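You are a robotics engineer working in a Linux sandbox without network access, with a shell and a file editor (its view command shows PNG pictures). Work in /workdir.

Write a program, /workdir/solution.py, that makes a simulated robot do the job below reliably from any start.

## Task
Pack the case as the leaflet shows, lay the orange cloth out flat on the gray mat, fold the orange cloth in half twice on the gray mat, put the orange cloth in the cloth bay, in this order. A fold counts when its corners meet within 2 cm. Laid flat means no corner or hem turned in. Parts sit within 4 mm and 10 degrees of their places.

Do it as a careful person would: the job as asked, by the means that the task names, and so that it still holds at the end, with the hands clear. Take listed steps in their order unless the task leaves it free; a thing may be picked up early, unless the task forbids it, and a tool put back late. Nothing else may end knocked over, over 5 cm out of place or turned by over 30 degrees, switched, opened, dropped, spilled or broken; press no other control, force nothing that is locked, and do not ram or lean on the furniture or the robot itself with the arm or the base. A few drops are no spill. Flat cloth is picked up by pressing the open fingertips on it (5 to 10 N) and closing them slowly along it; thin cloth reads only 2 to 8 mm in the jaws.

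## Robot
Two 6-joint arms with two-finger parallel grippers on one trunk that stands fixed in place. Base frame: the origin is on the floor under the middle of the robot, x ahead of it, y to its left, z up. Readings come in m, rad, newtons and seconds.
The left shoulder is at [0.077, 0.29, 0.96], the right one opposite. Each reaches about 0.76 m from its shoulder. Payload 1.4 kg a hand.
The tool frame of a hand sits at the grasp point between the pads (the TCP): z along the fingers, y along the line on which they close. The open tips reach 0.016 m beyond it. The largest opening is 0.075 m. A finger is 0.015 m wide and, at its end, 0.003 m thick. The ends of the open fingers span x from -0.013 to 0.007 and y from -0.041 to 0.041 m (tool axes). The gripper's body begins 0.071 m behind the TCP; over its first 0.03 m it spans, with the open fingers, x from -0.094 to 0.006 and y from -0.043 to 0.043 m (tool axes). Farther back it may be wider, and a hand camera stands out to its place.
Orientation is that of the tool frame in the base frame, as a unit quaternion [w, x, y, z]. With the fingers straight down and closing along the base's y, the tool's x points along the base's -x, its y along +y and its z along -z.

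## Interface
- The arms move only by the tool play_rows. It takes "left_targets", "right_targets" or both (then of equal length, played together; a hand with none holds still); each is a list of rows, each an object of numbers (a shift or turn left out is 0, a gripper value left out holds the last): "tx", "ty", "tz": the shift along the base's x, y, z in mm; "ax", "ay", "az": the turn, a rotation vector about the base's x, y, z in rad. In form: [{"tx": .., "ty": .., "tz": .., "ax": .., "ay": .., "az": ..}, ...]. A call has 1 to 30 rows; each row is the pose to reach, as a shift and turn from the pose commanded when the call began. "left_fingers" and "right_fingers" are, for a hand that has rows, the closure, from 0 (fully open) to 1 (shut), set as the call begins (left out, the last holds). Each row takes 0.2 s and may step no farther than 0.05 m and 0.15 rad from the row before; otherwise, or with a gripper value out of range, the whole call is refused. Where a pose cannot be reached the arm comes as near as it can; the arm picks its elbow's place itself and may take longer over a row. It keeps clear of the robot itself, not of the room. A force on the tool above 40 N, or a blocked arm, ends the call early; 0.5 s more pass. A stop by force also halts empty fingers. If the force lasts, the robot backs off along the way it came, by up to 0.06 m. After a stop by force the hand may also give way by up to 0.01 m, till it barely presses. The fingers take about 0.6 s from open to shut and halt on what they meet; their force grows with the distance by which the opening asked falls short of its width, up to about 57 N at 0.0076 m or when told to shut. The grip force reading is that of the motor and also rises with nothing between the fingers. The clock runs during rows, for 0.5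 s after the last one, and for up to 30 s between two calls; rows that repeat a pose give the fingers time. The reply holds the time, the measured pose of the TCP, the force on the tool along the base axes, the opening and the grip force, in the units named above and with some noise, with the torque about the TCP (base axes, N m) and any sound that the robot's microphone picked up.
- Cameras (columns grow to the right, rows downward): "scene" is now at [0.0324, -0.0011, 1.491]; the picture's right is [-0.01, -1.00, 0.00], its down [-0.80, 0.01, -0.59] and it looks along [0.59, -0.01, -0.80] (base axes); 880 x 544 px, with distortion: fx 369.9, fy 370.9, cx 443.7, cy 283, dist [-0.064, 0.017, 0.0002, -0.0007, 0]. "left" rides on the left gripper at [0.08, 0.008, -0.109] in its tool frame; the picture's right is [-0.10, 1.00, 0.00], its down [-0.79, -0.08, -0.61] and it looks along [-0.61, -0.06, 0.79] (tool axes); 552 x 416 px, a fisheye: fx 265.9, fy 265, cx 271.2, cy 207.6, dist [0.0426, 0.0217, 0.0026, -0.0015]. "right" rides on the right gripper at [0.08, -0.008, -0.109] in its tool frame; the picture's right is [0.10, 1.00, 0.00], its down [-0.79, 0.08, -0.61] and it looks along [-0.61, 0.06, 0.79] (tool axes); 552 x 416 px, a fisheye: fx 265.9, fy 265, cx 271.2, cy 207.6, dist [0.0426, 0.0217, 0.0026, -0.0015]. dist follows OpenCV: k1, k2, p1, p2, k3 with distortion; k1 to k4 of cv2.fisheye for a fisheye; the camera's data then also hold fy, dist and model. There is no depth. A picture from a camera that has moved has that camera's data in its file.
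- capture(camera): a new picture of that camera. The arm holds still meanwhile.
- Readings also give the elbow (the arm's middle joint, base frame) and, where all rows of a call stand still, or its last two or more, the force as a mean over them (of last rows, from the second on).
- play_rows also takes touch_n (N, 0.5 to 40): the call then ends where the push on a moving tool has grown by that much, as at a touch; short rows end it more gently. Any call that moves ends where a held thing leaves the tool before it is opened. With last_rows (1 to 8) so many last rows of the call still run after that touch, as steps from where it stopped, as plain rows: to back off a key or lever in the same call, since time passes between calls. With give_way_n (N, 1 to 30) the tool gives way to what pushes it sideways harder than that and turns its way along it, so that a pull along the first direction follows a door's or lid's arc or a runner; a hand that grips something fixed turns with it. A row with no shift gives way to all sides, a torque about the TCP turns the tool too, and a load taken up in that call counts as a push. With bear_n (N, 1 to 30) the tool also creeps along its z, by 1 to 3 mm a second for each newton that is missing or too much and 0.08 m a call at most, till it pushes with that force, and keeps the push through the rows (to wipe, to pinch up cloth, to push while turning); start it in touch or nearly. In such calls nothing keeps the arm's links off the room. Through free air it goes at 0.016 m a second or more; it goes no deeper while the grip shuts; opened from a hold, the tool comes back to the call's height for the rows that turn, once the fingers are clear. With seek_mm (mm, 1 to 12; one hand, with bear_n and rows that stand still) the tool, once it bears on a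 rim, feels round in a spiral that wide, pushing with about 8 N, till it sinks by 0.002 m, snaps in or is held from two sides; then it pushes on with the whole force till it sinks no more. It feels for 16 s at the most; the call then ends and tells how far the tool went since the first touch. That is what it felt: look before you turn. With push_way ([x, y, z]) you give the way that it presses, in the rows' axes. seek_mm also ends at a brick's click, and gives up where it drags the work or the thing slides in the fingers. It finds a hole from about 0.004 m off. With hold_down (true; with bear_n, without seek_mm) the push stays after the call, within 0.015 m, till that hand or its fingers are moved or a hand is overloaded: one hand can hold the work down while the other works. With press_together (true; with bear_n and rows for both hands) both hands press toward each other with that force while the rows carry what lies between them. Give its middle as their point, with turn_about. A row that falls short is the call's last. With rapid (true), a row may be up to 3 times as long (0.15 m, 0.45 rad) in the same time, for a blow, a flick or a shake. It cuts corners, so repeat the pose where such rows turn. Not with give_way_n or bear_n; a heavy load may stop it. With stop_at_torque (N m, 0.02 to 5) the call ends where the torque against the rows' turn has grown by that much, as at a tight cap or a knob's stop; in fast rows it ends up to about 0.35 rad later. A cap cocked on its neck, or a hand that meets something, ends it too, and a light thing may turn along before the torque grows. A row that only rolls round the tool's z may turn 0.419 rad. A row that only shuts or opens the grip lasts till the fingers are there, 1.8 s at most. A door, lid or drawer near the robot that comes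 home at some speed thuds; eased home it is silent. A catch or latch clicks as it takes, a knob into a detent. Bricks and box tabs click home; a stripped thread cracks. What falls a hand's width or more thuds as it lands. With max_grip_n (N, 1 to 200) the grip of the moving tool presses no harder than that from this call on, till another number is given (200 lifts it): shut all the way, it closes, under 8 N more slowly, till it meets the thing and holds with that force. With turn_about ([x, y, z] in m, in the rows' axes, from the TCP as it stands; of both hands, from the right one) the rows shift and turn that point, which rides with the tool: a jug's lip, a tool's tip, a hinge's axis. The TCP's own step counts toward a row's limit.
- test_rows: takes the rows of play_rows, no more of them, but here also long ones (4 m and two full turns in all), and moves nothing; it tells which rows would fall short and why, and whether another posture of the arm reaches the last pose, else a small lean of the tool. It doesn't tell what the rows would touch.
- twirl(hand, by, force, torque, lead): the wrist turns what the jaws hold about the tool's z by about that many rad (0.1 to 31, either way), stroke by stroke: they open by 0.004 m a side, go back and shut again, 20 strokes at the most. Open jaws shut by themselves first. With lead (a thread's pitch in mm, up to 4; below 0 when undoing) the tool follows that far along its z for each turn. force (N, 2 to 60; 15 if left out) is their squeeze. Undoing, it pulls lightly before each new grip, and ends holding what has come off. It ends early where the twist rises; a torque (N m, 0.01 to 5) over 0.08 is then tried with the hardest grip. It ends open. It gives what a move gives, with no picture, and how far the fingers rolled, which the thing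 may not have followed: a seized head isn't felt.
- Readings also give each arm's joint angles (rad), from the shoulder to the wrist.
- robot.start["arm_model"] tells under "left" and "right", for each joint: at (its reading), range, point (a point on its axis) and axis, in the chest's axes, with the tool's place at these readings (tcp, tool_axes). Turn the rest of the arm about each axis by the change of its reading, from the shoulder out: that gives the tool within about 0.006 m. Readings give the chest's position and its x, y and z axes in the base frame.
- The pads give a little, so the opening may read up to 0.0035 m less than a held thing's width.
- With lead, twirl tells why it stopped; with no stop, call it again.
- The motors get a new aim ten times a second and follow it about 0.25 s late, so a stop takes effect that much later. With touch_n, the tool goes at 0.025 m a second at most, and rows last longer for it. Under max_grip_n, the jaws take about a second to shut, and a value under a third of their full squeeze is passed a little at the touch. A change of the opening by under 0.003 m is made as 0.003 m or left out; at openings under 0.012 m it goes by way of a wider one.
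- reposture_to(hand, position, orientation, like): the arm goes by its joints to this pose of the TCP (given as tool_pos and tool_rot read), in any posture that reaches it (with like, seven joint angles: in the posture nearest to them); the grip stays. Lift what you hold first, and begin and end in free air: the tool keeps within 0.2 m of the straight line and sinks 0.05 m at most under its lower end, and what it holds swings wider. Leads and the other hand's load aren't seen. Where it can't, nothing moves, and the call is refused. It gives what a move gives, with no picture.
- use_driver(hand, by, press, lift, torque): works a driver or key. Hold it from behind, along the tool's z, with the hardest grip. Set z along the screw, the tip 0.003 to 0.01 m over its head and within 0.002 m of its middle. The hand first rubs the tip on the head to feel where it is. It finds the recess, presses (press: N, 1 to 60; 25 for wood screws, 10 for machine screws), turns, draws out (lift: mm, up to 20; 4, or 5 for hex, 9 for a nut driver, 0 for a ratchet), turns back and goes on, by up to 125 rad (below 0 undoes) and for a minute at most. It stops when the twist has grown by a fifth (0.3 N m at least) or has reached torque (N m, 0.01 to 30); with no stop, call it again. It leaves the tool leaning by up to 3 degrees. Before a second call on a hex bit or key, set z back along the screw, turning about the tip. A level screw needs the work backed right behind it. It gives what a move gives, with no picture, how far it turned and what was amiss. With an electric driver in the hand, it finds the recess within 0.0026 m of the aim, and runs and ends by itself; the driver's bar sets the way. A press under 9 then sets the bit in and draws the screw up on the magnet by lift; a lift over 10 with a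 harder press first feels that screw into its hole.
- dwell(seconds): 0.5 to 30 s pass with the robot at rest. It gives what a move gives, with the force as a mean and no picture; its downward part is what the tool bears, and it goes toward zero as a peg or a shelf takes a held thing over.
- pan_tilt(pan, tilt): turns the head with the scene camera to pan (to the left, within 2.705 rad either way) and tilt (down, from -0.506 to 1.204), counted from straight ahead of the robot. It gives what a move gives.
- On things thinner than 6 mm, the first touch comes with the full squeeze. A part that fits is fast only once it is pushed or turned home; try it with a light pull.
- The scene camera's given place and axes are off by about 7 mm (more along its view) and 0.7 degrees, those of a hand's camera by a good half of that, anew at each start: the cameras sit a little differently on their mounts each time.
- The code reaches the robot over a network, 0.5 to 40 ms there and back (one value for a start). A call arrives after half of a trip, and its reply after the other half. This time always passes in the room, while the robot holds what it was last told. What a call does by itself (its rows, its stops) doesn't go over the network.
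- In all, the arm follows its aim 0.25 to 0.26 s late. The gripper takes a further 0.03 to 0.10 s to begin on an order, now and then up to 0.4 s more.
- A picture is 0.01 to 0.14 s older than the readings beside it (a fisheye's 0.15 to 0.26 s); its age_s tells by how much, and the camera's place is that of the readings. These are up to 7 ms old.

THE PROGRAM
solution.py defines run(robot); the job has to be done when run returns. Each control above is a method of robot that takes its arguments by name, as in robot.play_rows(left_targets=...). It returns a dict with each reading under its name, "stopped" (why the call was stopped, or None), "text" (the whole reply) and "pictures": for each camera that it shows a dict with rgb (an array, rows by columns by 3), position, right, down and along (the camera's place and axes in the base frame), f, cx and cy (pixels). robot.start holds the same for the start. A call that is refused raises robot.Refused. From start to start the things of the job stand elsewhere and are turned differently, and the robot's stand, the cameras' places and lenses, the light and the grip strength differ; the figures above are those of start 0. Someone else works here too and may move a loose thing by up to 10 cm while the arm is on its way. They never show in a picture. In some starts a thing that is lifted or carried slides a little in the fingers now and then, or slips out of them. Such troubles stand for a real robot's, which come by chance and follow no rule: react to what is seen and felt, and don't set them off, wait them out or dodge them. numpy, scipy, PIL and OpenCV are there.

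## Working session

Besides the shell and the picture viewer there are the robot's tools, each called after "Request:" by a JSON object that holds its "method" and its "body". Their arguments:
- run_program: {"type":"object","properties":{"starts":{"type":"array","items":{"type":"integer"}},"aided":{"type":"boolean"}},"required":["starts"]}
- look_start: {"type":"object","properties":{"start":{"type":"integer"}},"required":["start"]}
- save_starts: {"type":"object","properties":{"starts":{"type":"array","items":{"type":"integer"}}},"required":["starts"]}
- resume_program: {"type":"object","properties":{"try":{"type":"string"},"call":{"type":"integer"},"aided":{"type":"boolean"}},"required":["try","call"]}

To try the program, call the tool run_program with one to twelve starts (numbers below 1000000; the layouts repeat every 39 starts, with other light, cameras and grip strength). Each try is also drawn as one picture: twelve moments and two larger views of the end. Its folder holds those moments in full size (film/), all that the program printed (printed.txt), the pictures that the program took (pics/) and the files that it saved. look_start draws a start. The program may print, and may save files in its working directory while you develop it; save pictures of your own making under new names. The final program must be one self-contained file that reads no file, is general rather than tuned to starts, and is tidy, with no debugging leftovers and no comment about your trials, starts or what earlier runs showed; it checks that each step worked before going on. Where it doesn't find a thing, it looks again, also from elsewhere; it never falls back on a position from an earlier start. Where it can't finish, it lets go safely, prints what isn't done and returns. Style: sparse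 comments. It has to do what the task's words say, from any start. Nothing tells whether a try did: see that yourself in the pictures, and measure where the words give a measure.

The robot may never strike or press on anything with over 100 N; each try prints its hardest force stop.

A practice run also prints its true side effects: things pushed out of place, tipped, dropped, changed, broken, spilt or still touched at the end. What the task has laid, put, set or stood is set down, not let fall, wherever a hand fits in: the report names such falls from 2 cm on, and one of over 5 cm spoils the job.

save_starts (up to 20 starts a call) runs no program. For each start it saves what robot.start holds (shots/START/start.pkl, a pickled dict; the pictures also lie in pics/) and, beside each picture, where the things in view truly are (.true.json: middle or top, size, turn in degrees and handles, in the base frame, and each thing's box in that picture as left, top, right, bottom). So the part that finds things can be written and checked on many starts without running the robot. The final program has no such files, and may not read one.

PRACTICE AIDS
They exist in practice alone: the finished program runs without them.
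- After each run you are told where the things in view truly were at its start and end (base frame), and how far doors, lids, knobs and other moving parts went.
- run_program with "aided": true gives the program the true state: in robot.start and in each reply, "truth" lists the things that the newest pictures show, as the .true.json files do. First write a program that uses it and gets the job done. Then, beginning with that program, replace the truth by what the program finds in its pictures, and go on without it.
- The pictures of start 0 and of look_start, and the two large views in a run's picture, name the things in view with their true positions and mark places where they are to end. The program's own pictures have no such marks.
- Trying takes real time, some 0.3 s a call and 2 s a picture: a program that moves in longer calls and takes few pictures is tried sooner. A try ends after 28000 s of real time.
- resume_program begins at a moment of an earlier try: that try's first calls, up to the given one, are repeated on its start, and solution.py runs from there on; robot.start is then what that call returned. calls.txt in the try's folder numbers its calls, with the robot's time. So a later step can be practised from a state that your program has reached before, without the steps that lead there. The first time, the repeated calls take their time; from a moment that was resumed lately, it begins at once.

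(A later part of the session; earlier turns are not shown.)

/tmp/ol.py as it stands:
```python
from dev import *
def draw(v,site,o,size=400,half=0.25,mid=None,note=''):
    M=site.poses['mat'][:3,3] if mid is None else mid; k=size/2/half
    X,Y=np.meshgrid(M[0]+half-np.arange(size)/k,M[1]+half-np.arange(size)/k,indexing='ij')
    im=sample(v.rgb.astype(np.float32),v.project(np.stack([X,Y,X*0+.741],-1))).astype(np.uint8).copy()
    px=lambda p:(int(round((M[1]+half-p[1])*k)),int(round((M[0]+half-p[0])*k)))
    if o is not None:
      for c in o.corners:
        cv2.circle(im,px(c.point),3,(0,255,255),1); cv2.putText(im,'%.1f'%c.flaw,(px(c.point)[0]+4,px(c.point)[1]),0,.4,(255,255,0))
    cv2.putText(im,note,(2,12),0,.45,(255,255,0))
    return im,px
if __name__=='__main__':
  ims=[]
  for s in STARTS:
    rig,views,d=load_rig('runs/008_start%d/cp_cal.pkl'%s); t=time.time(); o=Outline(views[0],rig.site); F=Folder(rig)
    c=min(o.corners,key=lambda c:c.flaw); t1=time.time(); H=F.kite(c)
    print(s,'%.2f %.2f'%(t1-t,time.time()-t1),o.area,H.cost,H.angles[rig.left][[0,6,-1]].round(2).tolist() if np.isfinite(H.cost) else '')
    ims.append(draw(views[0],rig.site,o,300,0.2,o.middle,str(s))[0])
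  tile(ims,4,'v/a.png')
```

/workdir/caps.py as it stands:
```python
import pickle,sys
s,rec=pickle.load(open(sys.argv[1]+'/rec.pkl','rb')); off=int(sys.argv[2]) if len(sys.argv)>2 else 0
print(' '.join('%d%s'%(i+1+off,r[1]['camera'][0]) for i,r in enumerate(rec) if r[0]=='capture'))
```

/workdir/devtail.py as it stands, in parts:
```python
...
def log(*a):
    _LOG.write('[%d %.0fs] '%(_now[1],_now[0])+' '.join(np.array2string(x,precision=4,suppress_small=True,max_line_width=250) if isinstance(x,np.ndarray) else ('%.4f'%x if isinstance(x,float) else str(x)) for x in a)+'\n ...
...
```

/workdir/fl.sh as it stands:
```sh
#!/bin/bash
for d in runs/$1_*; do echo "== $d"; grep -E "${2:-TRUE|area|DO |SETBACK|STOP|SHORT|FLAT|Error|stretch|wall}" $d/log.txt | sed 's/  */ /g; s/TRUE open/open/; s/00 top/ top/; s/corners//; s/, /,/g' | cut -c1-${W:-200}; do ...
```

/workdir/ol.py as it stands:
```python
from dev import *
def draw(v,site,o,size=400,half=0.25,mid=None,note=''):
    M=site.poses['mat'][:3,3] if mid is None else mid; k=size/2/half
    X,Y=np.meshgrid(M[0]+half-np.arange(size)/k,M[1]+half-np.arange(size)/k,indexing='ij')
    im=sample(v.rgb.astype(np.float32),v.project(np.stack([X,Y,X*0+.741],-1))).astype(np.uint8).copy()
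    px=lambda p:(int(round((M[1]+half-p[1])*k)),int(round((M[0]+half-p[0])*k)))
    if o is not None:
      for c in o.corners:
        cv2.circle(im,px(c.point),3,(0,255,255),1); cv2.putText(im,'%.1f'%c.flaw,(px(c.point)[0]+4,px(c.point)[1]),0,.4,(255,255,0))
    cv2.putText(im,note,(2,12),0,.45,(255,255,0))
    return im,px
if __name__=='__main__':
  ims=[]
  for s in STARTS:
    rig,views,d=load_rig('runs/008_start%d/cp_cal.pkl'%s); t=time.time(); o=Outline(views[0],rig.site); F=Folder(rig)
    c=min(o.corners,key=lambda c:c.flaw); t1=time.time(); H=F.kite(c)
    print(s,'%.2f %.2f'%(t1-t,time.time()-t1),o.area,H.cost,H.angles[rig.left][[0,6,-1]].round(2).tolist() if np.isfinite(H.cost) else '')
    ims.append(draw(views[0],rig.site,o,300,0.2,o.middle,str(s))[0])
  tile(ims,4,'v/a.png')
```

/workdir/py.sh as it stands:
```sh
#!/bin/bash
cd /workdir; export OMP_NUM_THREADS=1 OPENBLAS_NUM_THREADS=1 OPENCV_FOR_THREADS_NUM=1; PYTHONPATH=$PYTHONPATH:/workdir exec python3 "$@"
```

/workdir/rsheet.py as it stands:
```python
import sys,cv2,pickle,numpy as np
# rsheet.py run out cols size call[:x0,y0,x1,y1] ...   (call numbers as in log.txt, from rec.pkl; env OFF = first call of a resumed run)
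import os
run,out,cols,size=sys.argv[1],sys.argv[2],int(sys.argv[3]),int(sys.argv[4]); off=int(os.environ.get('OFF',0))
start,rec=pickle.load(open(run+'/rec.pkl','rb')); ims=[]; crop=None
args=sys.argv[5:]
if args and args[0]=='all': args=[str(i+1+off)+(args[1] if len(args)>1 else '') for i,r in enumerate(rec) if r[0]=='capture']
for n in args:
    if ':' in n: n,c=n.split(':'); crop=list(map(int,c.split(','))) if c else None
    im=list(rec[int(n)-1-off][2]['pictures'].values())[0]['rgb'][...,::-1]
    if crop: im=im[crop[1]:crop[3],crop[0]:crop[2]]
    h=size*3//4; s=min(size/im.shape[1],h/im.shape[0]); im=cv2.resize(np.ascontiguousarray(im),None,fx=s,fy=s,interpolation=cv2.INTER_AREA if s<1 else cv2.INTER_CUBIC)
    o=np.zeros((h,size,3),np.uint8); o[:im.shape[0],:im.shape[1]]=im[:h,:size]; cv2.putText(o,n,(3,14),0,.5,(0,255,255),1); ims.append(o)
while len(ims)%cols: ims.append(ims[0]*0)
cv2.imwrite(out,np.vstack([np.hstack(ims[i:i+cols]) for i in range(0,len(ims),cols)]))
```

Request:
{"method": "run_program", "body": {"starts": [0,1,7,8,11,14,19,32], "aided": true}}

```text
start 0: the program ran to its end; ended at 108 s after 72 calls; force stops 0; side effects: none; picture: runs/032_start0/film.png
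truly, at the start (base frame, m): splicing block middle [0.3, -0.381, 0.764], turned 5.0 degrees; leader roll middle [0.418, -0.372, 0.757], turned 75.0 degrees; leader roll middle [0.411, -0.461, 0.753], turned 178.0 degrees; splicing roll middle [0.31, -0.53, 0.748], turned -111.0 degrees; head brush middle [0.58, -0.435, 0.784], turned 35.0 degrees; oil bottle middle [0.572, -0.343, 0.786], turned -160.0 degrees; head cleaner bottle middle [0.491, -0.483, 0.778], turned -9.0 degrees; swab tube middle [0.572, -0.527, 0.779], turned 74.0 degrees; orange cloth middle [0.459, 0.244, 0.753], its own corners [[0.447, 0.353, 0.746], [0.47, 0.293, 0.741], [0.539, 0.15, 0.746], [0.383, 0.254, 0.741]], 29% lying open; gray mat top [0.445, 0.14, 0.74], turned -90.0 degrees; cloth bay top [0.508, -0.182, 0.753], turned -90.0 degrees; case board middle [0.445, -0.26, 0.744], turned -90.0 degrees; tape care case middle [0.445, -0.182, 0.774], turned -90.0 degrees
truly, at the end (base frame, m): splicing block middle [0.3, -0.381, 0.764], turned 5.0 degrees; leader roll middle [0.418, -0.372, 0.757], turned 75.0 degrees; leader roll middle [0.411, -0.461, 0.753], turned 178.0 degrees; splicing roll middle [0.31, -0.53, 0.748], turned -111.0 degrees; head brush middle [0.58, -0.435, 0.784], turned 35.0 degrees; oil bottle middle [0.572, -0.343, 0.786], turned -160.0 degrees; head cleaner bottle middle [0.491, -0.483, 0.778], turned -9.0 degrees; swab tube middle [0.572, -0.527, 0.779], turned 74.0 degrees; orange cloth middle [0.373, 0.102, 0.742], its own corners [[0.495, 0.248, 0.743], [0.503, -0.016, 0.742], [0.259, -0.042, 0.741], [0.255, 0.219, 0.741]], 90% lying open; gray mat top [0.445, 0.14, 0.74], turned -90.0 degrees; cloth bay top [0.508, -0.182, 0.753], turned -90.0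 degrees; tape care case middle [0.445, -0.182, 0.774], turned -90.0 degrees; case board middle [0.445, -0.26, 0.744], turned -90.0 degrees; case leaflet middle [0.751, -0.054, 0.873], turned -88.0 degrees

start 1: the program ran to its end; ended at 100 s after 67 calls; force stops 1, the hardest at 40 N; side effects: none; picture: runs/032_start1/film.png
truly, at the start (base frame, m): splicing block middle [0.281, -0.46, 0.764], turned 0.0 degrees; leader roll middle [0.391, -0.452, 0.757], turned -102.0 degrees; leader roll middle [0.277, -0.382, 0.757], turned -90.0 degrees; splicing roll middle [0.264, -0.542, 0.748], turned 60.0 degrees; head brush middle [0.487, -0.444, 0.784], turned 154.0 degrees; oil bottle middle [0.412, -0.58, 0.777], turned 1.0 degrees; head cleaner bottle middle [0.544, -0.425, 0.787], turned 130.0 degrees; swab tube middle [0.45, -0.544, 0.755], turned 178.0 degrees; orange cloth middle [0.388, 0.194, 0.758], its own corners [[0.372, 0.286, 0.741], [0.399, 0.211, 0.741], [0.457, 0.119, 0.741], [0.3, 0.17, 0.741]], 27% lying open; gray mat top [0.395, 0.09, 0.74], turned -90.0 degrees; cloth bay top [0.458, -0.232, 0.753], turned -90.0 degrees; case board middle [0.395, -0.31, 0.744], turned -90.0 degrees; tape care case middle [0.395, -0.232, 0.774], turned -90.0 degrees
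truly, at the end (base frame, m): splicing block middle [0.281, -0.46, 0.764], turned 0.0 degrees; leader roll middle [0.391, -0.452, 0.757], turned -102.0 degrees; leader roll middle [0.277, -0.382, 0.757], turned -90.0 degrees; splicing roll middle [0.264, -0.542, 0.748], turned 60.0 degrees; head brush middle [0.487, -0.444, 0.784], turned 154.0 degrees; oil bottle middle [0.412, -0.58, 0.777], turned 1.0 degrees; head cleaner bottle middle [0.544, -0.425, 0.787], turned 130.0 degrees; swab tube middle [0.45, -0.544, 0.755], turned 178.0 degrees; orange cloth middle [0.338, 0.065, 0.744], its own corners [[0.228, 0.137, 0.746], [0.452, 0.2, 0.741], [0.472, -0.064, 0.741], [0.215, -0.061, 0.741]], 84% lying open; gray mat top [0.395, 0.09, 0.74], turned -90.0 degrees; cloth bay top [0.458, -0.232, 0.753], turned -90.0 degrees; tape care case middle [0.395, -0.232, 0.774], turned -90.0 degrees; case board middle [0.395, -0.31, 0.744], turned -90.0 degrees; case leaflet middle [0.686, -0.066, 0.873], turned -93.0 degrees

start 7: the program ran to its end; ended at 106 s after 72 calls; force stops 0; side effects: none; picture: runs/032_start7/film.png
truly, at the start (base frame, m): splicing block middle [0.474, -0.631, 0.755], turned 26.0 degrees; leader roll middle [0.389, -0.611, 0.748], turned 139.0 degrees; leader roll middle [0.383, -0.499, 0.757], turned -84.0 degrees; splicing roll middle [0.292, -0.558, 0.753], turned -172.0 degrees; head brush middle [0.461, -0.47, 0.784], turned 12.0 degrees; oil bottle middle [0.252, -0.619, 0.777], turned -132.0 degrees; head cleaner bottle middle [0.519, -0.488, 0.787], turned -111.0 degrees; swab tube middle [0.355, -0.419, 0.788], turned 50.0 degrees; orange cloth middle [0.414, 0.115, 0.757], its own corners [[0.416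, 0.23, 0.741], [0.421, 0.134, 0.741], [0.478, 0.009, 0.741], [0.332, 0.11, 0.741]], 27% lying open; gray mat top [0.395, 0.04, 0.74], turned -90.0 degrees; cloth bay top [0.458, -0.282, 0.753], turned -90.0 degrees; case board middle [0.395, -0.36, 0.744], turned -90.0 degrees; tape care case middle [0.395, -0.282, 0.774], turned -90.0 degrees
truly, at the end (base frame, m): splicing block middle [0.474, -0.631, 0.755], turned 26.0 degrees; leader roll middle [0.389, -0.611, 0.748], turned 139.0 degrees; leader roll middle [0.383, -0.499, 0.757], turned -84.0 degrees; splicing roll middle [0.292, -0.558, 0.753], turned -172.0 degrees; head brush middle [0.461, -0.47, 0.784], turned 12.0 degrees; oil bottle middle [0.252, -0.619, 0.777], turned -132.0 degrees; head cleaner bottle middle [0.519, -0.488, 0.787], turned -111.0 degrees; swab tube middle [0.355, -0.419, 0.788], turned 50.0 degrees; orange cloth middle [0.343, 0.073, 0.742], its own corners [[0.473, 0.212, 0.742], [0.468, -0.053, 0.741], [0.225, -0.066, 0.741], [0.218, 0.196, 0.741]], 92% lying open; gray mat top [0.395, 0.04, 0.74], turned -90.0 degrees; cloth bay top [0.458, -0.282, 0.753], turned -90.0 degrees; tape care case middle [0.395, -0.282, 0.774], turned -90.0 degrees; case board middle [0.395, -0.36, 0.744], turned -90.0 degrees; case leaflet middle [0.683, -0.161, 0.873], turned -87.0 degrees

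start 8: the program ran to its end; ended at 147 s after 102 calls; force stops 0; side effects: none; picture: runs/032_start8/film.png
truly, at the start (base frame, m): splicing block middle [0.353, -0.403, 0.763], turned -85.0 degrees; leader roll middle [0.307, -0.282, 0.757], turned -90.0 degrees; leader roll middle [0.209, -0.29, 0.757], turned -173.0 degrees; splicing roll middle [0.416, -0.377, 0.757], turned -11.0 degrees; head brush middle [0.304, -0.408, 0.775], turned 63.0 degrees; oil bottle middle [0.299, -0.477, 0.777], turned -165.0 degrees; head cleaner bottle middle [0.487, -0.463, 0.778], turned 113.0 degrees; swab tube middle [0.404, -0.467, 0.779], turned -71.0 degrees; orange cloth middle [0.301, 0.241, 0.758], its own corners [[0.289, 0.354, 0.742], [0.305, 0.265, 0.741], [0.369, 0.173, 0.741], [0.227, 0.194, 0.741]], 23% lying open; gray mat top [0.345, 0.19, 0.74], turned -90.0 degrees; cloth bay top [0.408, -0.132, 0.753], turned -90.0 degrees; case board middle [0.345, -0.21, 0.744], turned -90.0 degrees; tape care case middle [0.345, -0.132, 0.774], turned -90.0 degrees; case leaflet middle [0.667, -0.024, 0.873], turned -80.0 degrees; blue t-shirt middle [0.635, -0.396, 0.775], its own corners (two of the hem, then the upper outer ends) [[0.63, -0.477, 0.742], [0.612, -0.401, 0.741], [0.733, -0.38, 0.741], [0.562, -0.457, 0.743]], the middle of its top edge [0.688, -0.304, 0.742], 17% lying open
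truly, at the end (base frame, m): splicing block middle [0.353, -0.403, 0.763], turned -85.0 degrees; leader roll middle [0.307, -0.282, 0.757], turned -90.0 degrees; leader roll middle [0.209, -0.29, 0.757], turned -173.0 degrees; splicing roll middle [0.416, -0.377, 0.757], turned -11.0 degrees; head brush middle [0.304, -0.408, 0.775], turned 63.0 degrees; oil bottle middle [0.299, -0.477, 0.777], turned -165.0 degrees; head cleaner bottle middle [0.487, -0.463, 0.778], turned 113.0 degrees; swab tube middle [0.404, -0.467, 0.779], turned -71.0 degrees; orange cloth middle [0.347, 0.144, 0.742], its own corners [[0.474, 0.285, 0.742], [0.217, 0.27, 0.741], [0.226, 0.004, 0.741], [0.474, 0.022, 0.748]], 94% lying open; gray mat top [0.345, 0.19, 0.74], turned -90.0 degrees; cloth bay top [0.408, -0.132, 0.753], turned -90.0 degrees; tape care case middle [0.345, -0.132, 0.774], turned -90.0 degrees; case board middle [0.345, -0.21, 0.744], turned -90.0 degrees; case leaflet middle [0.667, -0.024, 0.873], turned -80.0 degrees

start 11: the program ran to its end; ended at 144 s after 104 calls; force stops 0; side effects: none; picture: runs/032_start11/film.png
truly, at the start (base frame, m): splicing block middle [0.434, -0.67, 0.755], turned 62.0 degrees; leader roll middle [0.207, -0.484, 0.757], turned 75.0 degrees; leader roll middle [0.252, -0.6, 0.756], turned 1.0 degrees; splicing roll middle [0.301, -0.478, 0.757], turned 39.0 degrees; head brush middle [0.297, -0.68, 0.775], turned 38.0 degrees; oil bottle middle [0.369, -0.494, 0.786], turned 21.0 degrees; head cleaner bottle middle [0.481, -0.498, 0.787], turned -90.0 degrees; swab tube middle [0.492, -0.585, 0.788], turned 2.0 degrees; orange cloth middle [0.332, 0.11, 0.757], its own corners [[0.339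, 0.215, 0.741], [0.339, 0.137, 0.74], [0.395, -0.011, 0.741], [0.249, 0.132, 0.741]], 31% lying open; gray mat top [0.345, -0.01, 0.74], turned -90.0 degrees; cloth bay top [0.408, -0.332, 0.753], turned -90.0 degrees; case board middle [0.345, -0.41, 0.744], turned -90.0 degrees; tape care case middle [0.345, -0.332, 0.774], turned -90.0 degrees; case leaflet middle [0.664, -0.058, 0.873], turned -84.0 degrees
truly, at the end (base frame, m): splicing block middle [0.434, -0.67, 0.755], turned 62.0 degrees; leader roll middle [0.207, -0.484, 0.757], turned 75.0 degrees; leader roll middle [0.252, -0.6, 0.756], turned 1.0 degrees; splicing roll middle [0.301, -0.478, 0.757], turned 39.0 degrees; head brush middle [0.297, -0.68, 0.775], turned 38.0 degrees; oil bottle middle [0.369, -0.494, 0.786], turned 21.0 degrees; head cleaner bottle middle [0.481, -0.498, 0.787], turned -90.0 degrees; swab tube middle [0.492, -0.585, 0.788], turned 2.0 degrees; orange cloth middle [0.329, 0.041, 0.743], its own corners [[0.457, -0.09, 0.742], [0.227, -0.085, 0.751], [0.224, 0.174, 0.743], [0.454, 0.156, 0.741]], 80% lying open; gray mat top [0.345, -0.01, 0.74], turned -90.0 degrees; cloth bay top [0.408, -0.332, 0.753], turned -90.0 degrees; tape care case middle [0.345, -0.332, 0.774], turned -90.0 degrees; case board middle [0.345, -0.41, 0.744], turned -90.0 degrees; case leaflet middle [0.664, -0.058, 0.873], turned -84.0 degrees

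start 14: the program ran to its end; ended at 105 s after 67 calls; force stops 0; side effects: none; picture: runs/032_start14/film.png
truly, at the start (base frame, m): splicing block middle [0.511, -0.567, 0.755], turned -23.0 degrees; leader roll middle [0.322, -0.386, 0.757], turned -176.0 degrees; leader roll middle [0.249, -0.382, 0.757], turned -94.0 degrees; splicing roll middle [0.512, -0.372, 0.757], turned 104.0 degrees; head brush middle [0.424, -0.572, 0.775], turned -146.0 degrees; oil bottle middle [0.441, -0.395, 0.786], turned 39.0 degrees; head cleaner bottle middle [0.339, -0.573, 0.778], turned -35.0 degrees; swab tube middle [0.379, -0.535, 0.755], turned 23.0 degrees; orange cloth middle [0.332, 0.104, 0.757], its own corners [[0.341, 0.222, 0.743], [0.343, 0.125, 0.741], [0.399, 0.035, 0.741], [0.235, 0.097, 0.74]], 28% lying open; gray mat top [0.395, 0.09, 0.74], turned -90.0 degrees; cloth bay top [0.458, -0.232, 0.753], turned -90.0 degrees; case board middle [0.395, -0.31, 0.744], turned -90.0 degrees; tape care case middle [0.395, -0.232, 0.774], turned -90.0 degrees
truly, at the end (base frame, m): splicing block middle [0.511, -0.567, 0.755], turned -23.0 degrees; leader roll middle [0.322, -0.386, 0.757], turned -176.0 degrees; leader roll middle [0.249, -0.382, 0.757], turned -94.0 degrees; splicing roll middle [0.512, -0.372, 0.757], turned 104.0 degrees; head brush middle [0.424, -0.572, 0.775], turned -146.0 degrees; oil bottle middle [0.441, -0.395, 0.786], turned 39.0 degrees; head cleaner bottle middle [0.339, -0.573, 0.778], turned -35.0 degrees; swab tube middle [0.379, -0.535, 0.755], turned 23.0 degrees; orange cloth middle [0.336, 0.081, 0.742], its own corners [[0.205, 0.19, 0.744], [0.454, 0.216, 0.741], [0.476, -0.041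, 0.741], [0.221, -0.052, 0.741]], 92% lying open; gray mat top [0.395, 0.09, 0.74], turned -90.0 degrees; cloth bay top [0.458, -0.232, 0.753], turned -90.0 degrees; tape care case middle [0.395, -0.232, 0.774], turned -90.0 degrees; case board middle [0.395, -0.31, 0.744], turned -90.0 degrees; case leaflet middle [0.684, -0.158, 0.873], turned -88.0 degrees

start 19: the program ran to its end; ended at 102 s after 73 calls; force stops 0; side effects: none; picture: runs/032_start19/film.png
truly, at the start (base frame, m): splicing block middle [0.546, -0.522, 0.755], turned 172.0 degrees; leader roll middle [0.312, -0.448, 0.756], turned 87.0 degrees; leader roll middle [0.297, -0.342, 0.757], turned -153.0 degrees; splicing roll middle [0.529, -0.344, 0.757], turned -16.0 degrees; head brush middle [0.518, -0.414, 0.784], turned 116.0 degrees; oil bottle middle [0.413, -0.331, 0.786], turned -119.0 degrees; head cleaner bottle middle [0.595, -0.348, 0.787], turned 126.0 degrees; swab tube middle [0.435, -0.509, 0.779], turned -155.0 degrees; orange cloth middle [0.396, 0.195, 0.754], its own corners [[0.374, 0.287, 0.741], [0.415, 0.22, 0.741], [0.476, 0.126, 0.741], [0.303, 0.143, 0.741]], 29% lying open; gray mat top [0.445, 0.14, 0.74], turned -90.0 degrees; cloth bay top [0.508, -0.182, 0.753], turned -90.0 degrees; case board middle [0.445, -0.26, 0.744], turned -90.0 degrees; tape care case middle [0.445, -0.182, 0.774], turned -90.0 degrees
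truly, at the end (base frame, m): splicing block middle [0.546, -0.522, 0.755], turned 172.0 degrees; leader roll middle [0.312, -0.448, 0.756], turned 87.0 degrees; leader roll middle [0.297, -0.342, 0.757], turned -153.0 degrees; splicing roll middle [0.529, -0.344, 0.757], turned -16.0 degrees; head brush middle [0.518, -0.414, 0.784], turned 116.0 degrees; oil bottle middle [0.413, -0.331, 0.786], turned -119.0 degrees; head cleaner bottle middle [0.595, -0.348, 0.787], turned 126.0 degrees; swab tube middle [0.435, -0.509, 0.779], turned -155.0 degrees; orange cloth middle [0.391, 0.081, 0.741], its own corners [[0.51, 0.23, 0.741], [0.531, -0.034, 0.741], [0.274, -0.066, 0.741], [0.25, 0.195, 0.743]], 97% lying open; gray mat top [0.445, 0.14, 0.74], turned -90.0 degrees; cloth bay top [0.508, -0.182, 0.753], turned -90.0 degrees; tape care case middle [0.445, -0.182, 0.774], turned -90.0 degrees; case board middle [0.445, -0.26, 0.744], turned -90.0 degrees

start 32: the program ran to its end; ended at 123 s after 88 calls; force stops 0; side effects: none; picture: runs/032_start32/film.png
truly, at the start (base frame, m): splicing block middle [0.494, -0.504, 0.764], turned 176.0 degrees; leader roll middle [0.37, -0.475, 0.757], turned 43.0 degrees; leader roll middle [0.19, -0.491, 0.757], turned 1.0 degrees; splicing roll middle [0.448, -0.565, 0.748], turned 6.0 degrees; head brush middle [0.271, -0.521, 0.784], turned -119.0 degrees; oil bottle middle [0.382, -0.541, 0.786], turned 77.0 degrees; head cleaner bottle middle [0.438, -0.629, 0.778], turned -44.0 degrees; swab tube middle [0.216, -0.6, 0.755], turned -180.0 degrees; orange cloth middle [0.386, 0.095, 0.754], its own corners [[0.378, 0.21, 0.743], [0.392, 0.123, 0.741], [0.432, 0.015, 0.742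], [0.478, 0.106, 0.742]], 30% lying open; gray mat top [0.345, 0.04, 0.74], turned -90.0 degrees; cloth bay top [0.408, -0.282, 0.753], turned -90.0 degrees; case board middle [0.345, -0.36, 0.744], turned -90.0 degrees; tape care case middle [0.345, -0.282, 0.774], turned -90.0 degrees
truly, at the end (base frame, m): splicing block middle [0.494, -0.504, 0.764], turned 176.0 degrees; leader roll middle [0.37, -0.475, 0.757], turned 43.0 degrees; leader roll middle [0.19, -0.491, 0.757], turned 1.0 degrees; splicing roll middle [0.448, -0.565, 0.748], turned 6.0 degrees; head brush middle [0.271, -0.521, 0.784], turned -119.0 degrees; oil bottle middle [0.382, -0.541, 0.786], turned 77.0 degrees; head cleaner bottle middle [0.438, -0.629, 0.778], turned -44.0 degrees; swab tube middle [0.216, -0.6, 0.755], turned -180.0 degrees; orange cloth middle [0.344, 0.024, 0.742], its own corners [[0.208, 0.153, 0.741], [0.221, -0.096, 0.74], [0.483, -0.101, 0.743], [0.469, 0.154, 0.741]], 93% lying open; gray mat top [0.345, 0.04, 0.74], turned -90.0 degrees; cloth bay top [0.408, -0.282, 0.753], turned -90.0 degrees; tape care case middle [0.345, -0.282, 0.774], turned -90.0 degrees; case board middle [0.345, -0.36, 0.744], turned -90.0 degrees; case leaflet middle [0.654, -0.203, 0.873], turned -89.0 degrees
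```

```bash
cd /workdir && ./fl.sh 032 'DO |SETBACK|STOP|SHORT|Error|down' | cut -c1-110; cat > sv.sh <<'EOF'
#!/bin/bash
# sv.sh RUNNO cols size : top-down views at the surveys (area lines) of each start
a=""; for d in runs/$1_*; do c=$(grep -E "s\]  TRUE" $d/log.txt | sed 's/^\[\([0-9]*\) .*/\1/' | tail -${LAST:-99} | tr '\n' ',' | sed 's/,$//'); a="$a $(basename $d):$c"; done
rm -f v/a.png; ./py.sh osheet.py v/a.png $2 $3 $a 2>&1 | tail -3
EOF
chmod +x sv.sh; ./sv.sh 032 8 200
```

```text
== runs/032_start0
[7 13s] DO drag 4.3484
[16 36s] SHORT left hand out of reach,approached as far as the arm can: row 2 (row 2: the arm would meet the o
[20 40s] DO lay 3.0185
[42 68s] down 0.5524 [[[1.57,-0.15,0.5],[1.57,-0.15,0.0]],[[1.57,0.72,0.5],[1.57,0.15,0.0]]]
== runs/032_start1
[7 13s] DO drag 4.2040
[16 36s] SHORT left hand out of reach,approached as far as the arm can: row 1 (row 1: the arm would meet the o
[20 40s] DO lay 6.1962
[37 61s] down 0.5558 [[[1.57,-0.3,0.25],[1.57,-0.3,0.0]],[[1.57,0.45,0.5],[1.57,0.15,0.0]]]
[44 71s] STOP stopped in row 1 (left hand): the force on the tool passed its limit at 40 N (the readings are f
== runs/032_start11
[7 14s] DO lay 4.3364
[27 44s] down 0.8788 [[[1.52,-0.3,0.0],[1.67,-0.3,0.0]],[[-1.18,-0.3,0.0],[-1.57,-0.15,0.0]]]
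[44 66s] DO drag 3.5095
[56 87s] DO lay -1.8516
[74 108s] down 0.3368 [[[-1.57,0.45,-0.25],[-1.57,0.15,0.0]],[[1.57,0.15,0.5],[1.57,0.15,0.0]]]
== runs/032_start14
[7 14s] DO drag 4.0326
[14 35s] SHORT left hand out of reach,approached as far as the arm can: row 29 (row 29: the arm would meet the
[15 36s] SHORT left hand out of reach,approached as far as the arm can: row 1 (row 1: the arm would meet the o
[19 40s] DO lay 4.2752
[37 66s] down 0.7235 [[[1.63,-0.3,0.25],[1.37,-0.3,0.0]],[[1.27,0.72,0.25],[1.27,0.0,0.0]]]
== runs/032_start19
[7 13s] DO drag 6.7162
[15 34s] SHORT left hand out of reach,approached as far as the arm can: row 2 (row 2: the arm would meet the o
[16 35s] SHORT left hand out of reach,approached as far as the arm can: row 1 (row 1: the arm would meet the o
[17 36s] SHORT left hand out of reach,approached as far as the arm can: row 1 (row 1: the arm would meet the o
[20 36s] DO lay 3.8436
[21 41s] SHORT left hand out of reach,approached as far as the arm can: row 1 (row 1: the arm would meet the o
[21 41s] SHORT right hand out of reach,approached as far as the arm can: row 1 (row 1: the arm would meet the 
[21 41s] SETBACK the arm fell short
[25 45s] DO lay 4.9556
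[43 68s] down 0.7007 [[[-1.57,0.3,-0.5],[-1.57,0.15,0.0]],[[1.47,0.72,0.5],[1.47,0.3,0.0]]]
== runs/032_start32
[7 14s] DO lay 3.7926
[25 38s] down 0.4577 [[[1.57,-0.3,0.0],[1.57,0.0,0.0]],[[1.57,0.3,0.0],[1.57,0.3,0.0]]]
[41 59s] DO lay 4.2552
[58 85s] down 0.5112 [[[1.57,-0.15,0.25],[1.57,-0.3,0.0]],[[1.37,0.6,0.25],[1.57,0.15,0.0]]]
== runs/032_start7
[7 13s] DO drag 5.0194
[20 37s] DO lay 3.7992
[42 67s] down 0.3611 [[[1.62,-0.3,0.25],[1.47,-0.15,0.0]],[[1.37,0.72,0.25],[1.37,0.0,0.0]]]
== runs/032_start8
[7 13s] DO drag 3.8064
[14 30s] SHORT left hand out of reach,approached as far as the arm can: row 28 (row 28: the arm would meet the
[15 31s] SHORT left hand out of reach,approached as far as the arm can: row 1 (row 1: the arm would meet the o
[19 35s] DO lay 7.5254
[39 63s] down 0.3490 [[[1.57,0.0,0.5],[1.57,0.0,0.0]],[[1.57,0.3,0.0],[1.57,0.3,0.0]]]
[55 84s] DO lay 2.4146
[72 108s] down 0.3761 [[[1.72,-0.15,0.25],[1.57,0.0,0.0]],[[1.42,0.72,0.25],[1.57,0.15,0.0]]]
```

View /workdir/v/a.png

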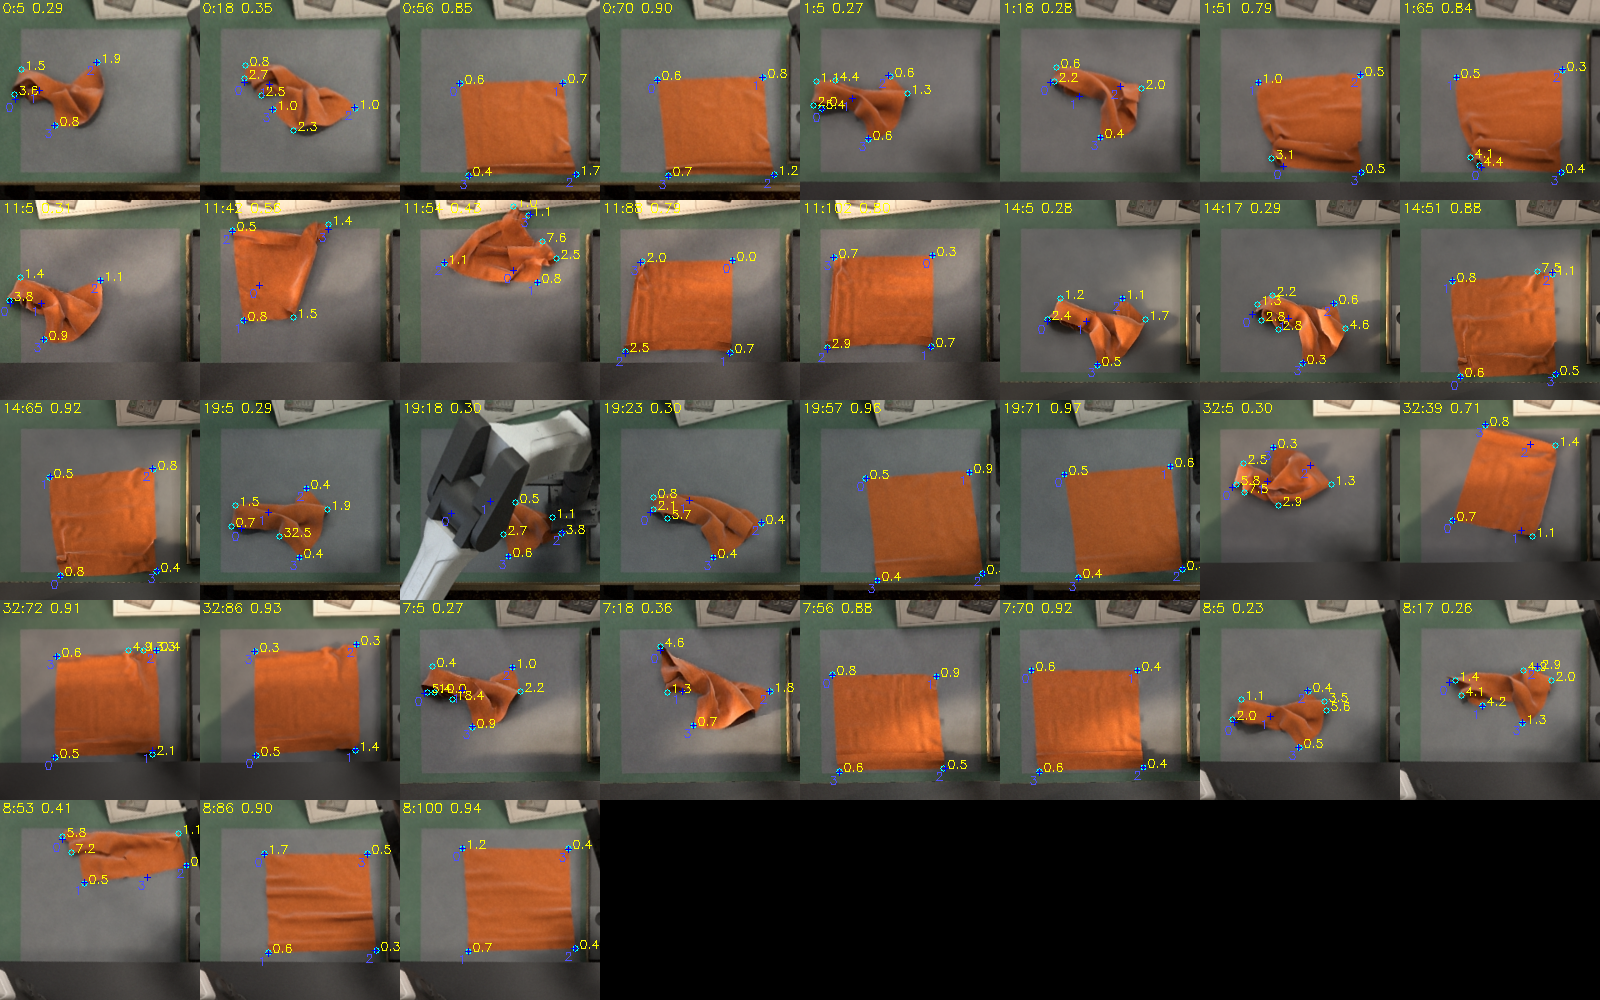

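```bash
cd /workdir; sed -n '/^\[37/,/^\[48/p' runs/032_start1/log.txt | sed 's/  */ /g; s/, /,/g' | cut -c1-220 | tail -12; for s in 0 7 19; do grep -E "landed|slid|stretch" runs/032_start$s/log.txt | sed 's/  */ /g; s/, /,/g' | cut -c1-130; done; python3 caps.py runs/032_start0; python3 caps.py runs/032_start19; python3 rsheet.py runs/032_start0 v/b.png 4 400 47 51 48 52;  python3 rsheet.py runs/032_start19 v/c.png 4 400 48 52 49 53; python3 rsheet.py runs/032_start7 v/d.png 4 400 47 51 48 52; python3 -c "
import cv2,numpy as np
cv2.imwrite('v/a.png',np.vstack([cv2.imread('v/%s.png'%n) for n in 'bcd']))"
```

```text
[37 61s] hanging TRUE open 0.1300 top 1.0420 corners [[66,41,274],[58,75,78],[97,-142,65],[67,-138,254]]
[37 61s] down 0.5558 [[[1.57,-0.3,0.25],[1.57,-0.3,0.0]],[[1.57,0.45,0.5],[1.57,0.15,0.0]]]
[38 64s] carried left 0.0017 56.6000 miss [-2.9 -1.9 2.5] F [-7.3 -0.5 -3. ]
[38 64s] carried right 0.0017 56.6000 miss [-2.2 1.2 0.5] F [-3.8 -2.7 -2.9]
[38 64s] checkpoint hang1 call 38
[39 69s] carried left 0.0017 57.0000 miss [-0.4 -2.1 6.8] F [-0.8 -0.2 6.8]
[39 69s] carried right 0.0017 56.8000 miss [ 3. 1.1 -0.2] F [-3. -0.9 2. ]
[40 69s] landed TRUE open 0.7300 top 0.7780 corners [[-142,36,17],[46,105,1],[64,-151,1],[-150,-148,1]]
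[44 71s] STOP stopped in row 1 (left hand): the force on the tool passed its limit at 40 N (the readings are from after the stop); the commanded pose is now the measured one
[48 73s] slid left [12. -0. 5.] [-8. 8. 0.] [ 3.9 -2.3 0.9]
[41 68s] stretch 0.2525 behind 0.0100 0.0019 0.0022
[45 76s] landed TRUE open 0.8000 top 0.7570 corners [[59,87,3],[48,-166,3],[-158,-187,1],[-159,78,3]]
[53 81s] slid left [8. 2. 5.] [-8. 8. 0.] [ 3. -2.4 4.1]
[53 81s] slid right [ 2. -2. 3.] [-8. -8. 0.] [2.6 3. 4.3]
[67 102s] slid left [11. 7. 2.] [20. 8. 0.] [-7.2 0.8 4.6]
[67 102s] slid right [14. -3. 3.] [20. -8. -0.] [-6. -2.8 4.1]
[41 67s] stretch 0.2591 behind 0.0137 0.0021 0.0021
[45 75s] landed TRUE open 0.7900 top 0.7570 corners [[65,169,2],[58,-90,1],[-145,-111,0],[-141,156,1]]
[53 79s] slid left [-4. 5. 2.] [-8. 8. 0.] [ 2.3 -2.8 0. ]
[53 79s] slid right [-2. -1. 1.] [-8. -8. 0.] [3.2 2.5 3.3]
[67 100s] slid left [12. 5. 2.] [20. 8. 0.] [-4.3 -0.3 4. ]
[67 100s] slid right [13. -5. 2.] [20. -8. 0.] [-6.4 -1.9 4. ]
[42 68s] stretch 0.1608 behind 0.0117 0.0020 0.0017
[46 75s] landed TRUE open 0.6900 top 0.7710 corners [[74,68,1],[64,-189,1],[-133,-147,7],[-136,25,1]]
[54 80s] slid left [10. 25. 3.] [-8. 8. 0.] [ 3.5 -3.7 9.5]
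[54 80s] slid right [ 7. -20. 3.] [-8. -8. 0.] [4.4 4.4 5.6]
[68 96s] slid left [10. 6. 3.] [19. 9. 0.] [-5.5 0.7 4. ]
[68 96s] slid right [16. -6. 3.] [20. -7. -0.] [-6.3 -1.6 2.6]
5s 6l 7r 10l 13l 18s 19l 20r 23l 24r 27l 28r 31l 32r 42s 45s 47l 48r 51l 52r 56s 57l 58r 61l 62r 65l 66r 70s 71l 72r
5s 6l 7r 10l 13l 18s 19l 20r 23s 24l 25r 28l 29r 32l 33r 36l 37r 43s 46s 48l 49r 52l 53r 57s 58l 59r 62l 63r 66l 67r 71s 72l 73r
```

View /workdir/v/a.png

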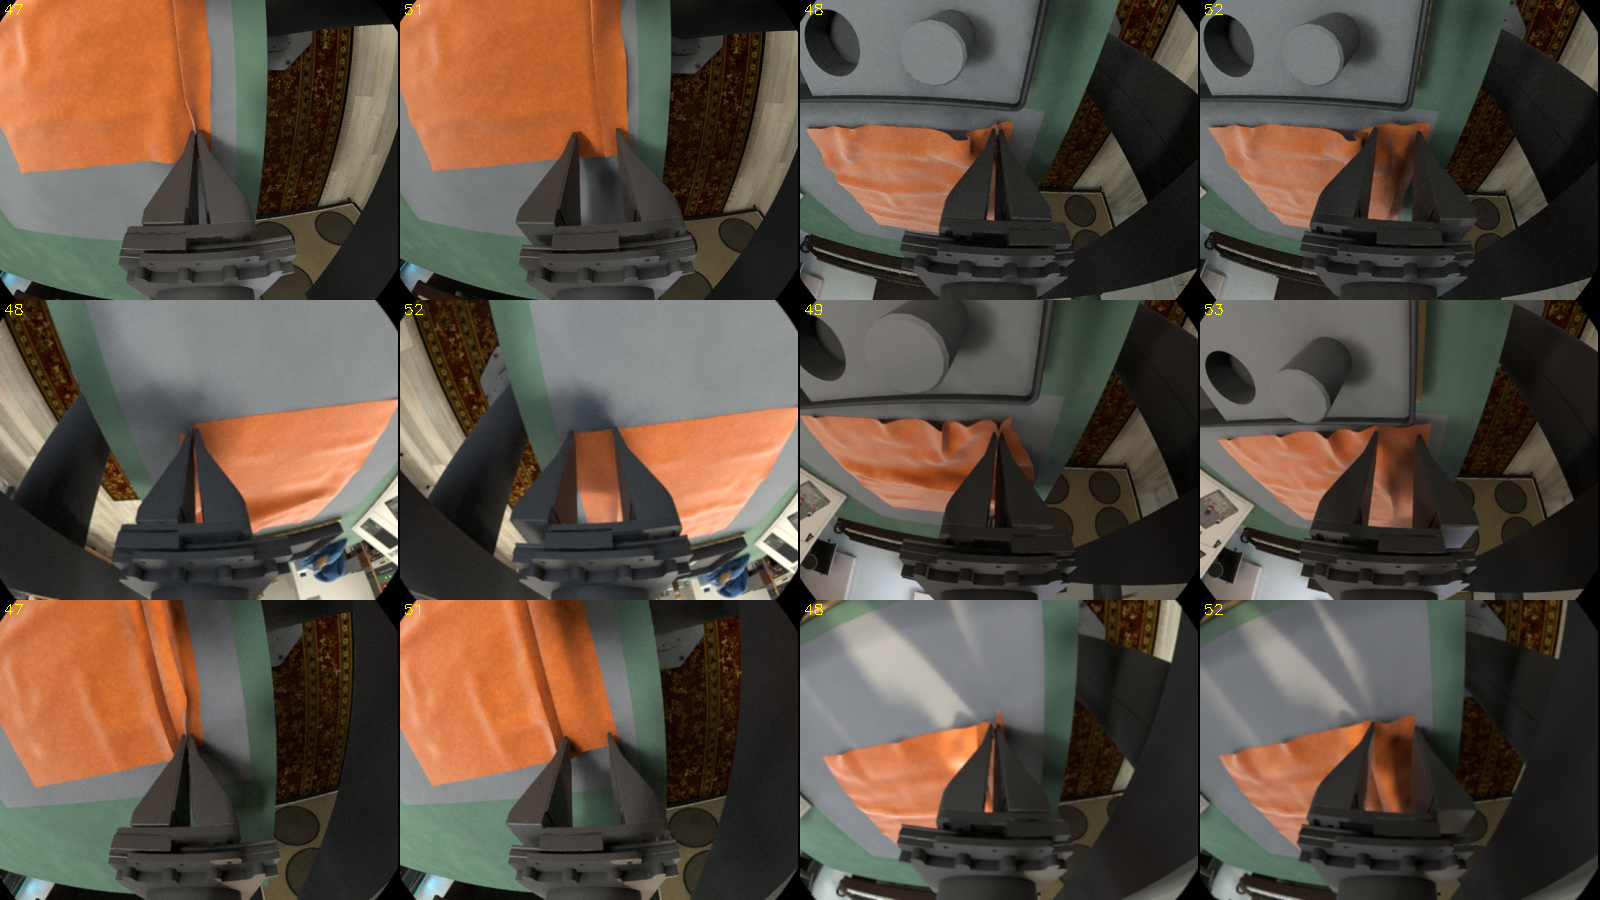

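```bash
cd /workdir && sed -n '/^\[14 /,/^\[57 /p' runs/032_start19/log.txt | grep -vE "TRUE|lift |pairs|checkp" | sed 's/  */ /g; s/, /,/g' | cut -c1-260; python3 - <<'EOF'
import pickle
st,rec=pickle.load(open('/workdir/runs/032_start19/rec.pkl','rb'))
for i in (14,15,16,20):
    print(i+1,rec[i][0],[k for k in rec[i][1]],rec[i][2]['text'][:420].replace('\n',' | '))
EOF
```

```text
15 play_rows ['left_targets'] time: 34.4 | left_tool_pos: [0.3891, -0.0073, 0.7609] | left_tool_rot: [-0.004, 0.661, 0.75, 0.022] | left_contact_force: [-0.2, 1.3, 5.0] | left_ft_torque: [0.01, -0.03, 0.07] | left_gripper_width: 0.0134 | left_gripper_force: 0.0 | left_joint angles: [0.824, 1.068, 0.0, 1.098, 0.99, 1.614, -0.62] | left_elbow: [0.2309, 0.1149, 1.0871] | left hand out of reach, approached as far as the arm can: row 2 (row 2: the arm would meet the ot
16 play_rows ['left_targets'] time: 35.2 | left_tool_pos: [0.3889, -0.0073, 0.7607] | left_tool_rot: [-0.005, 0.661, 0.75, 0.023] | left_contact_force: [-0.9, 2.9, 7.0] | left_ft_torque: [-0.06, -0.02, 0.03] | left_gripper_width: 0.0134 | left_gripper_force: 0.1 | left_joint angles: [0.824, 1.068, 0.0, 1.098, 0.99, 1.614, -0.62] | left_elbow: [0.2309, 0.1149, 1.0871] | left hand out of reach, approached as far as the arm can: row 1 (row 1: the arm would meet the o
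17 play_rows ['left_targets', 'left_fingers'] time: 36.4 | left_tool_pos: [0.4013, 0.0046, 0.762] | left_tool_rot: [-0.008, 0.681, 0.732, 0.03] | left_contact_force: [-1.7, 0.5, 1.2] | left_ft_torque: [-0.04, 0.04, 0.04] | left_gripper_width: 0.0745 | left_gripper_force: 0.0 | left_joint angles: [0.798, 1.068, 0.0, 1.098, 0.995, 1.63, -0.7] | left_elbow: [0.2351, 0.1201, 1.087] | left hand out of reach, approached as far as the arm can: row 1 (row 1: the arm would meet the other 
21 play_rows ['left_targets', 'left_fingers', 'right_targets', 'right_fingers'] time: 40.9 | left_tool_pos: [0.4026, 0.0055, 0.7621] | left_tool_rot: [-0.007, 0.68, 0.733, 0.028] | left_contact_force: [-0.1, -0.2, 1.4] | left_ft_torque: [0.05, -0.05, 0.06] | left_gripper_width: 0.0302 | left_gripper_force: 0.8 | left_joint angles: [0.794, 1.068, 0.0, 1.098, 0.993, 1.627, -0.702] | left_elbow: [0.236, 0.1209, 1.0869] | left hand out of reach, approached as far as the arm can: row 1 (row 1: the arm would meet the o
```

```bash
cd /workdir && sed -n '/^\[25 /,/^\[59 /p' runs/032_start19/log.txt | grep -vE "TRUE|lift |pairs|checkp" | sed 's/  */ /g; s/, /,/g' | cut -c1-200; python3 - <<'EOF'
import pickle
st,rec=pickle.load(open('/workdir/runs/032_start19/rec.pkl','rb'))
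for i in range(38,56):
    r=rec[i][2]
    if rec[i][0]=='play_rows': print(i+1,r['left_tool_pos'],r['right_tool_pos'],r['left_gripper_width'],r['right_gripper_width'])
EOF
```

```text
[25 45s] area 0.301 2(-56,-152 a95 f0.4 p0) x(7,117 a97 f0.8 p25) x(-23,117 a117 f2.1 p25) x(-45,81 a154 f5.7 p12) 3(-143,-32 a89 f0.4 p12) 
[25 45s] DO lay 4.9556
[25 45s] press [('left',[-118,-37],[-1.3,0.72,0.0],[-1.57,0.45,0.0]),('right',[-50,-127],[2.31,0.6,0.0],[1.47,0.6,0.0])] cost 2.8265
[29 53s] change 0.0332
[31 57s] pressed left miss [ 1.5 -0.3 1.4] F [-1.4 1.7 13.8]
[31 57s] pressed right miss [-2. 0.1 -1.8] F [-0.4 -1.4 10.3]
[35 60s] shut left 0.0022 8.1000
[35 60s] shut right 0.0017 50.5000
[38 64s] carried left 0.0022 7.5000 miss [ 5.7 -1.2 3.6] F [ 1.6 -1. 2.2]
[38 64s] carried right 0.0017 50.3000 miss [-5.8 4.5 -1.3] F [-3.6 -2.5 -2.1]
[42 68s] stretch 0.1608 behind 0.0117 0.0020 0.0017
[43 68s] down 0.7007 [[[-1.57,0.3,-0.5],[-1.57,0.15,0.0]],[[1.47,0.72,0.5],[1.47,0.3,0.0]]]
[44 70s] carried left 0.0022 7.7000 miss [ -4.2 -25. 4.6] F [-4.3 -0.7 -1.8]
[44 70s] carried right 0.0017 50.1000 miss [-8.4 21.9 3.3] F [-4.6 1.7 -3.2]
[45 75s] carried left 0.0022 7.9000 miss [ 21.1 -15.6 -0.5] F [-3.3 -6.3 4.8]
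[45 75s] carried right 0.0017 49.9000 miss [16.5 24.8 7.8] F [-3.9 3.8 0.8]
[54 80s] slid left [10. 25. 3.] [-8. 8. 0.] [ 3.5 -3.7 9.5]
[54 80s] slid right [ 7. -20. 3.] [-8. -8. 0.] [4.4 4.4 5.6]
[59 85s] area 0.953 2(-181,-206 a88 f0.3 p12) 1(70,-171 a102 f0.9 p0) 0(55,86 a84 f0.5 p12) 3(-199,57 a93 f0.4 p12) [254 258 256 264]
39 [0.5087, 0.155, 1.0271] [0.5098, 0.0271, 1.0402] 0.0022 0.0017
40 [0.508, 0.1614, 1.0279] [0.5127, 0.0205, 1.0399] 0.0022 0.0017
41 [0.5075, 0.1666, 1.0278] [0.5103, 0.0152, 1.0392] 0.0022 0.0017
42 [0.5064, 0.1671, 1.0286] [0.5089, 0.0132, 1.0399] 0.002 0.0017
44 [0.5926, 0.1641, 1.0302] [0.5884, 0.0054, 1.0412] 0.0022 0.0017
45 [0.3186, 0.175, 0.7588] [0.3145, 0.0178, 0.7762] 0.0022 0.0017
47 [0.3111, 0.1977, 0.7572] [0.3035, -0.0117, 0.7624] 0.0022 0.0017
50 [0.3011, 0.209, 0.7577] [0.3, -0.022, 0.7629] 0.0151 0.0146
51 [0.2921, 0.2137, 0.7578] [0.2956, -0.0253, 0.763] 0.03 0.0294
54 [0.2907, 0.2157, 0.7579] [0.2888, -0.0275, 0.7637] 0.03 0.0294
55 [0.2667, 0.2326, 0.9262] [0.2359, -0.0983, 0.9227] 0.0302 0.0294
56 [0.3801, 0.4837, 1.0298] [0.3786, -0.152, 1.0283] 0.0742 0.075
```

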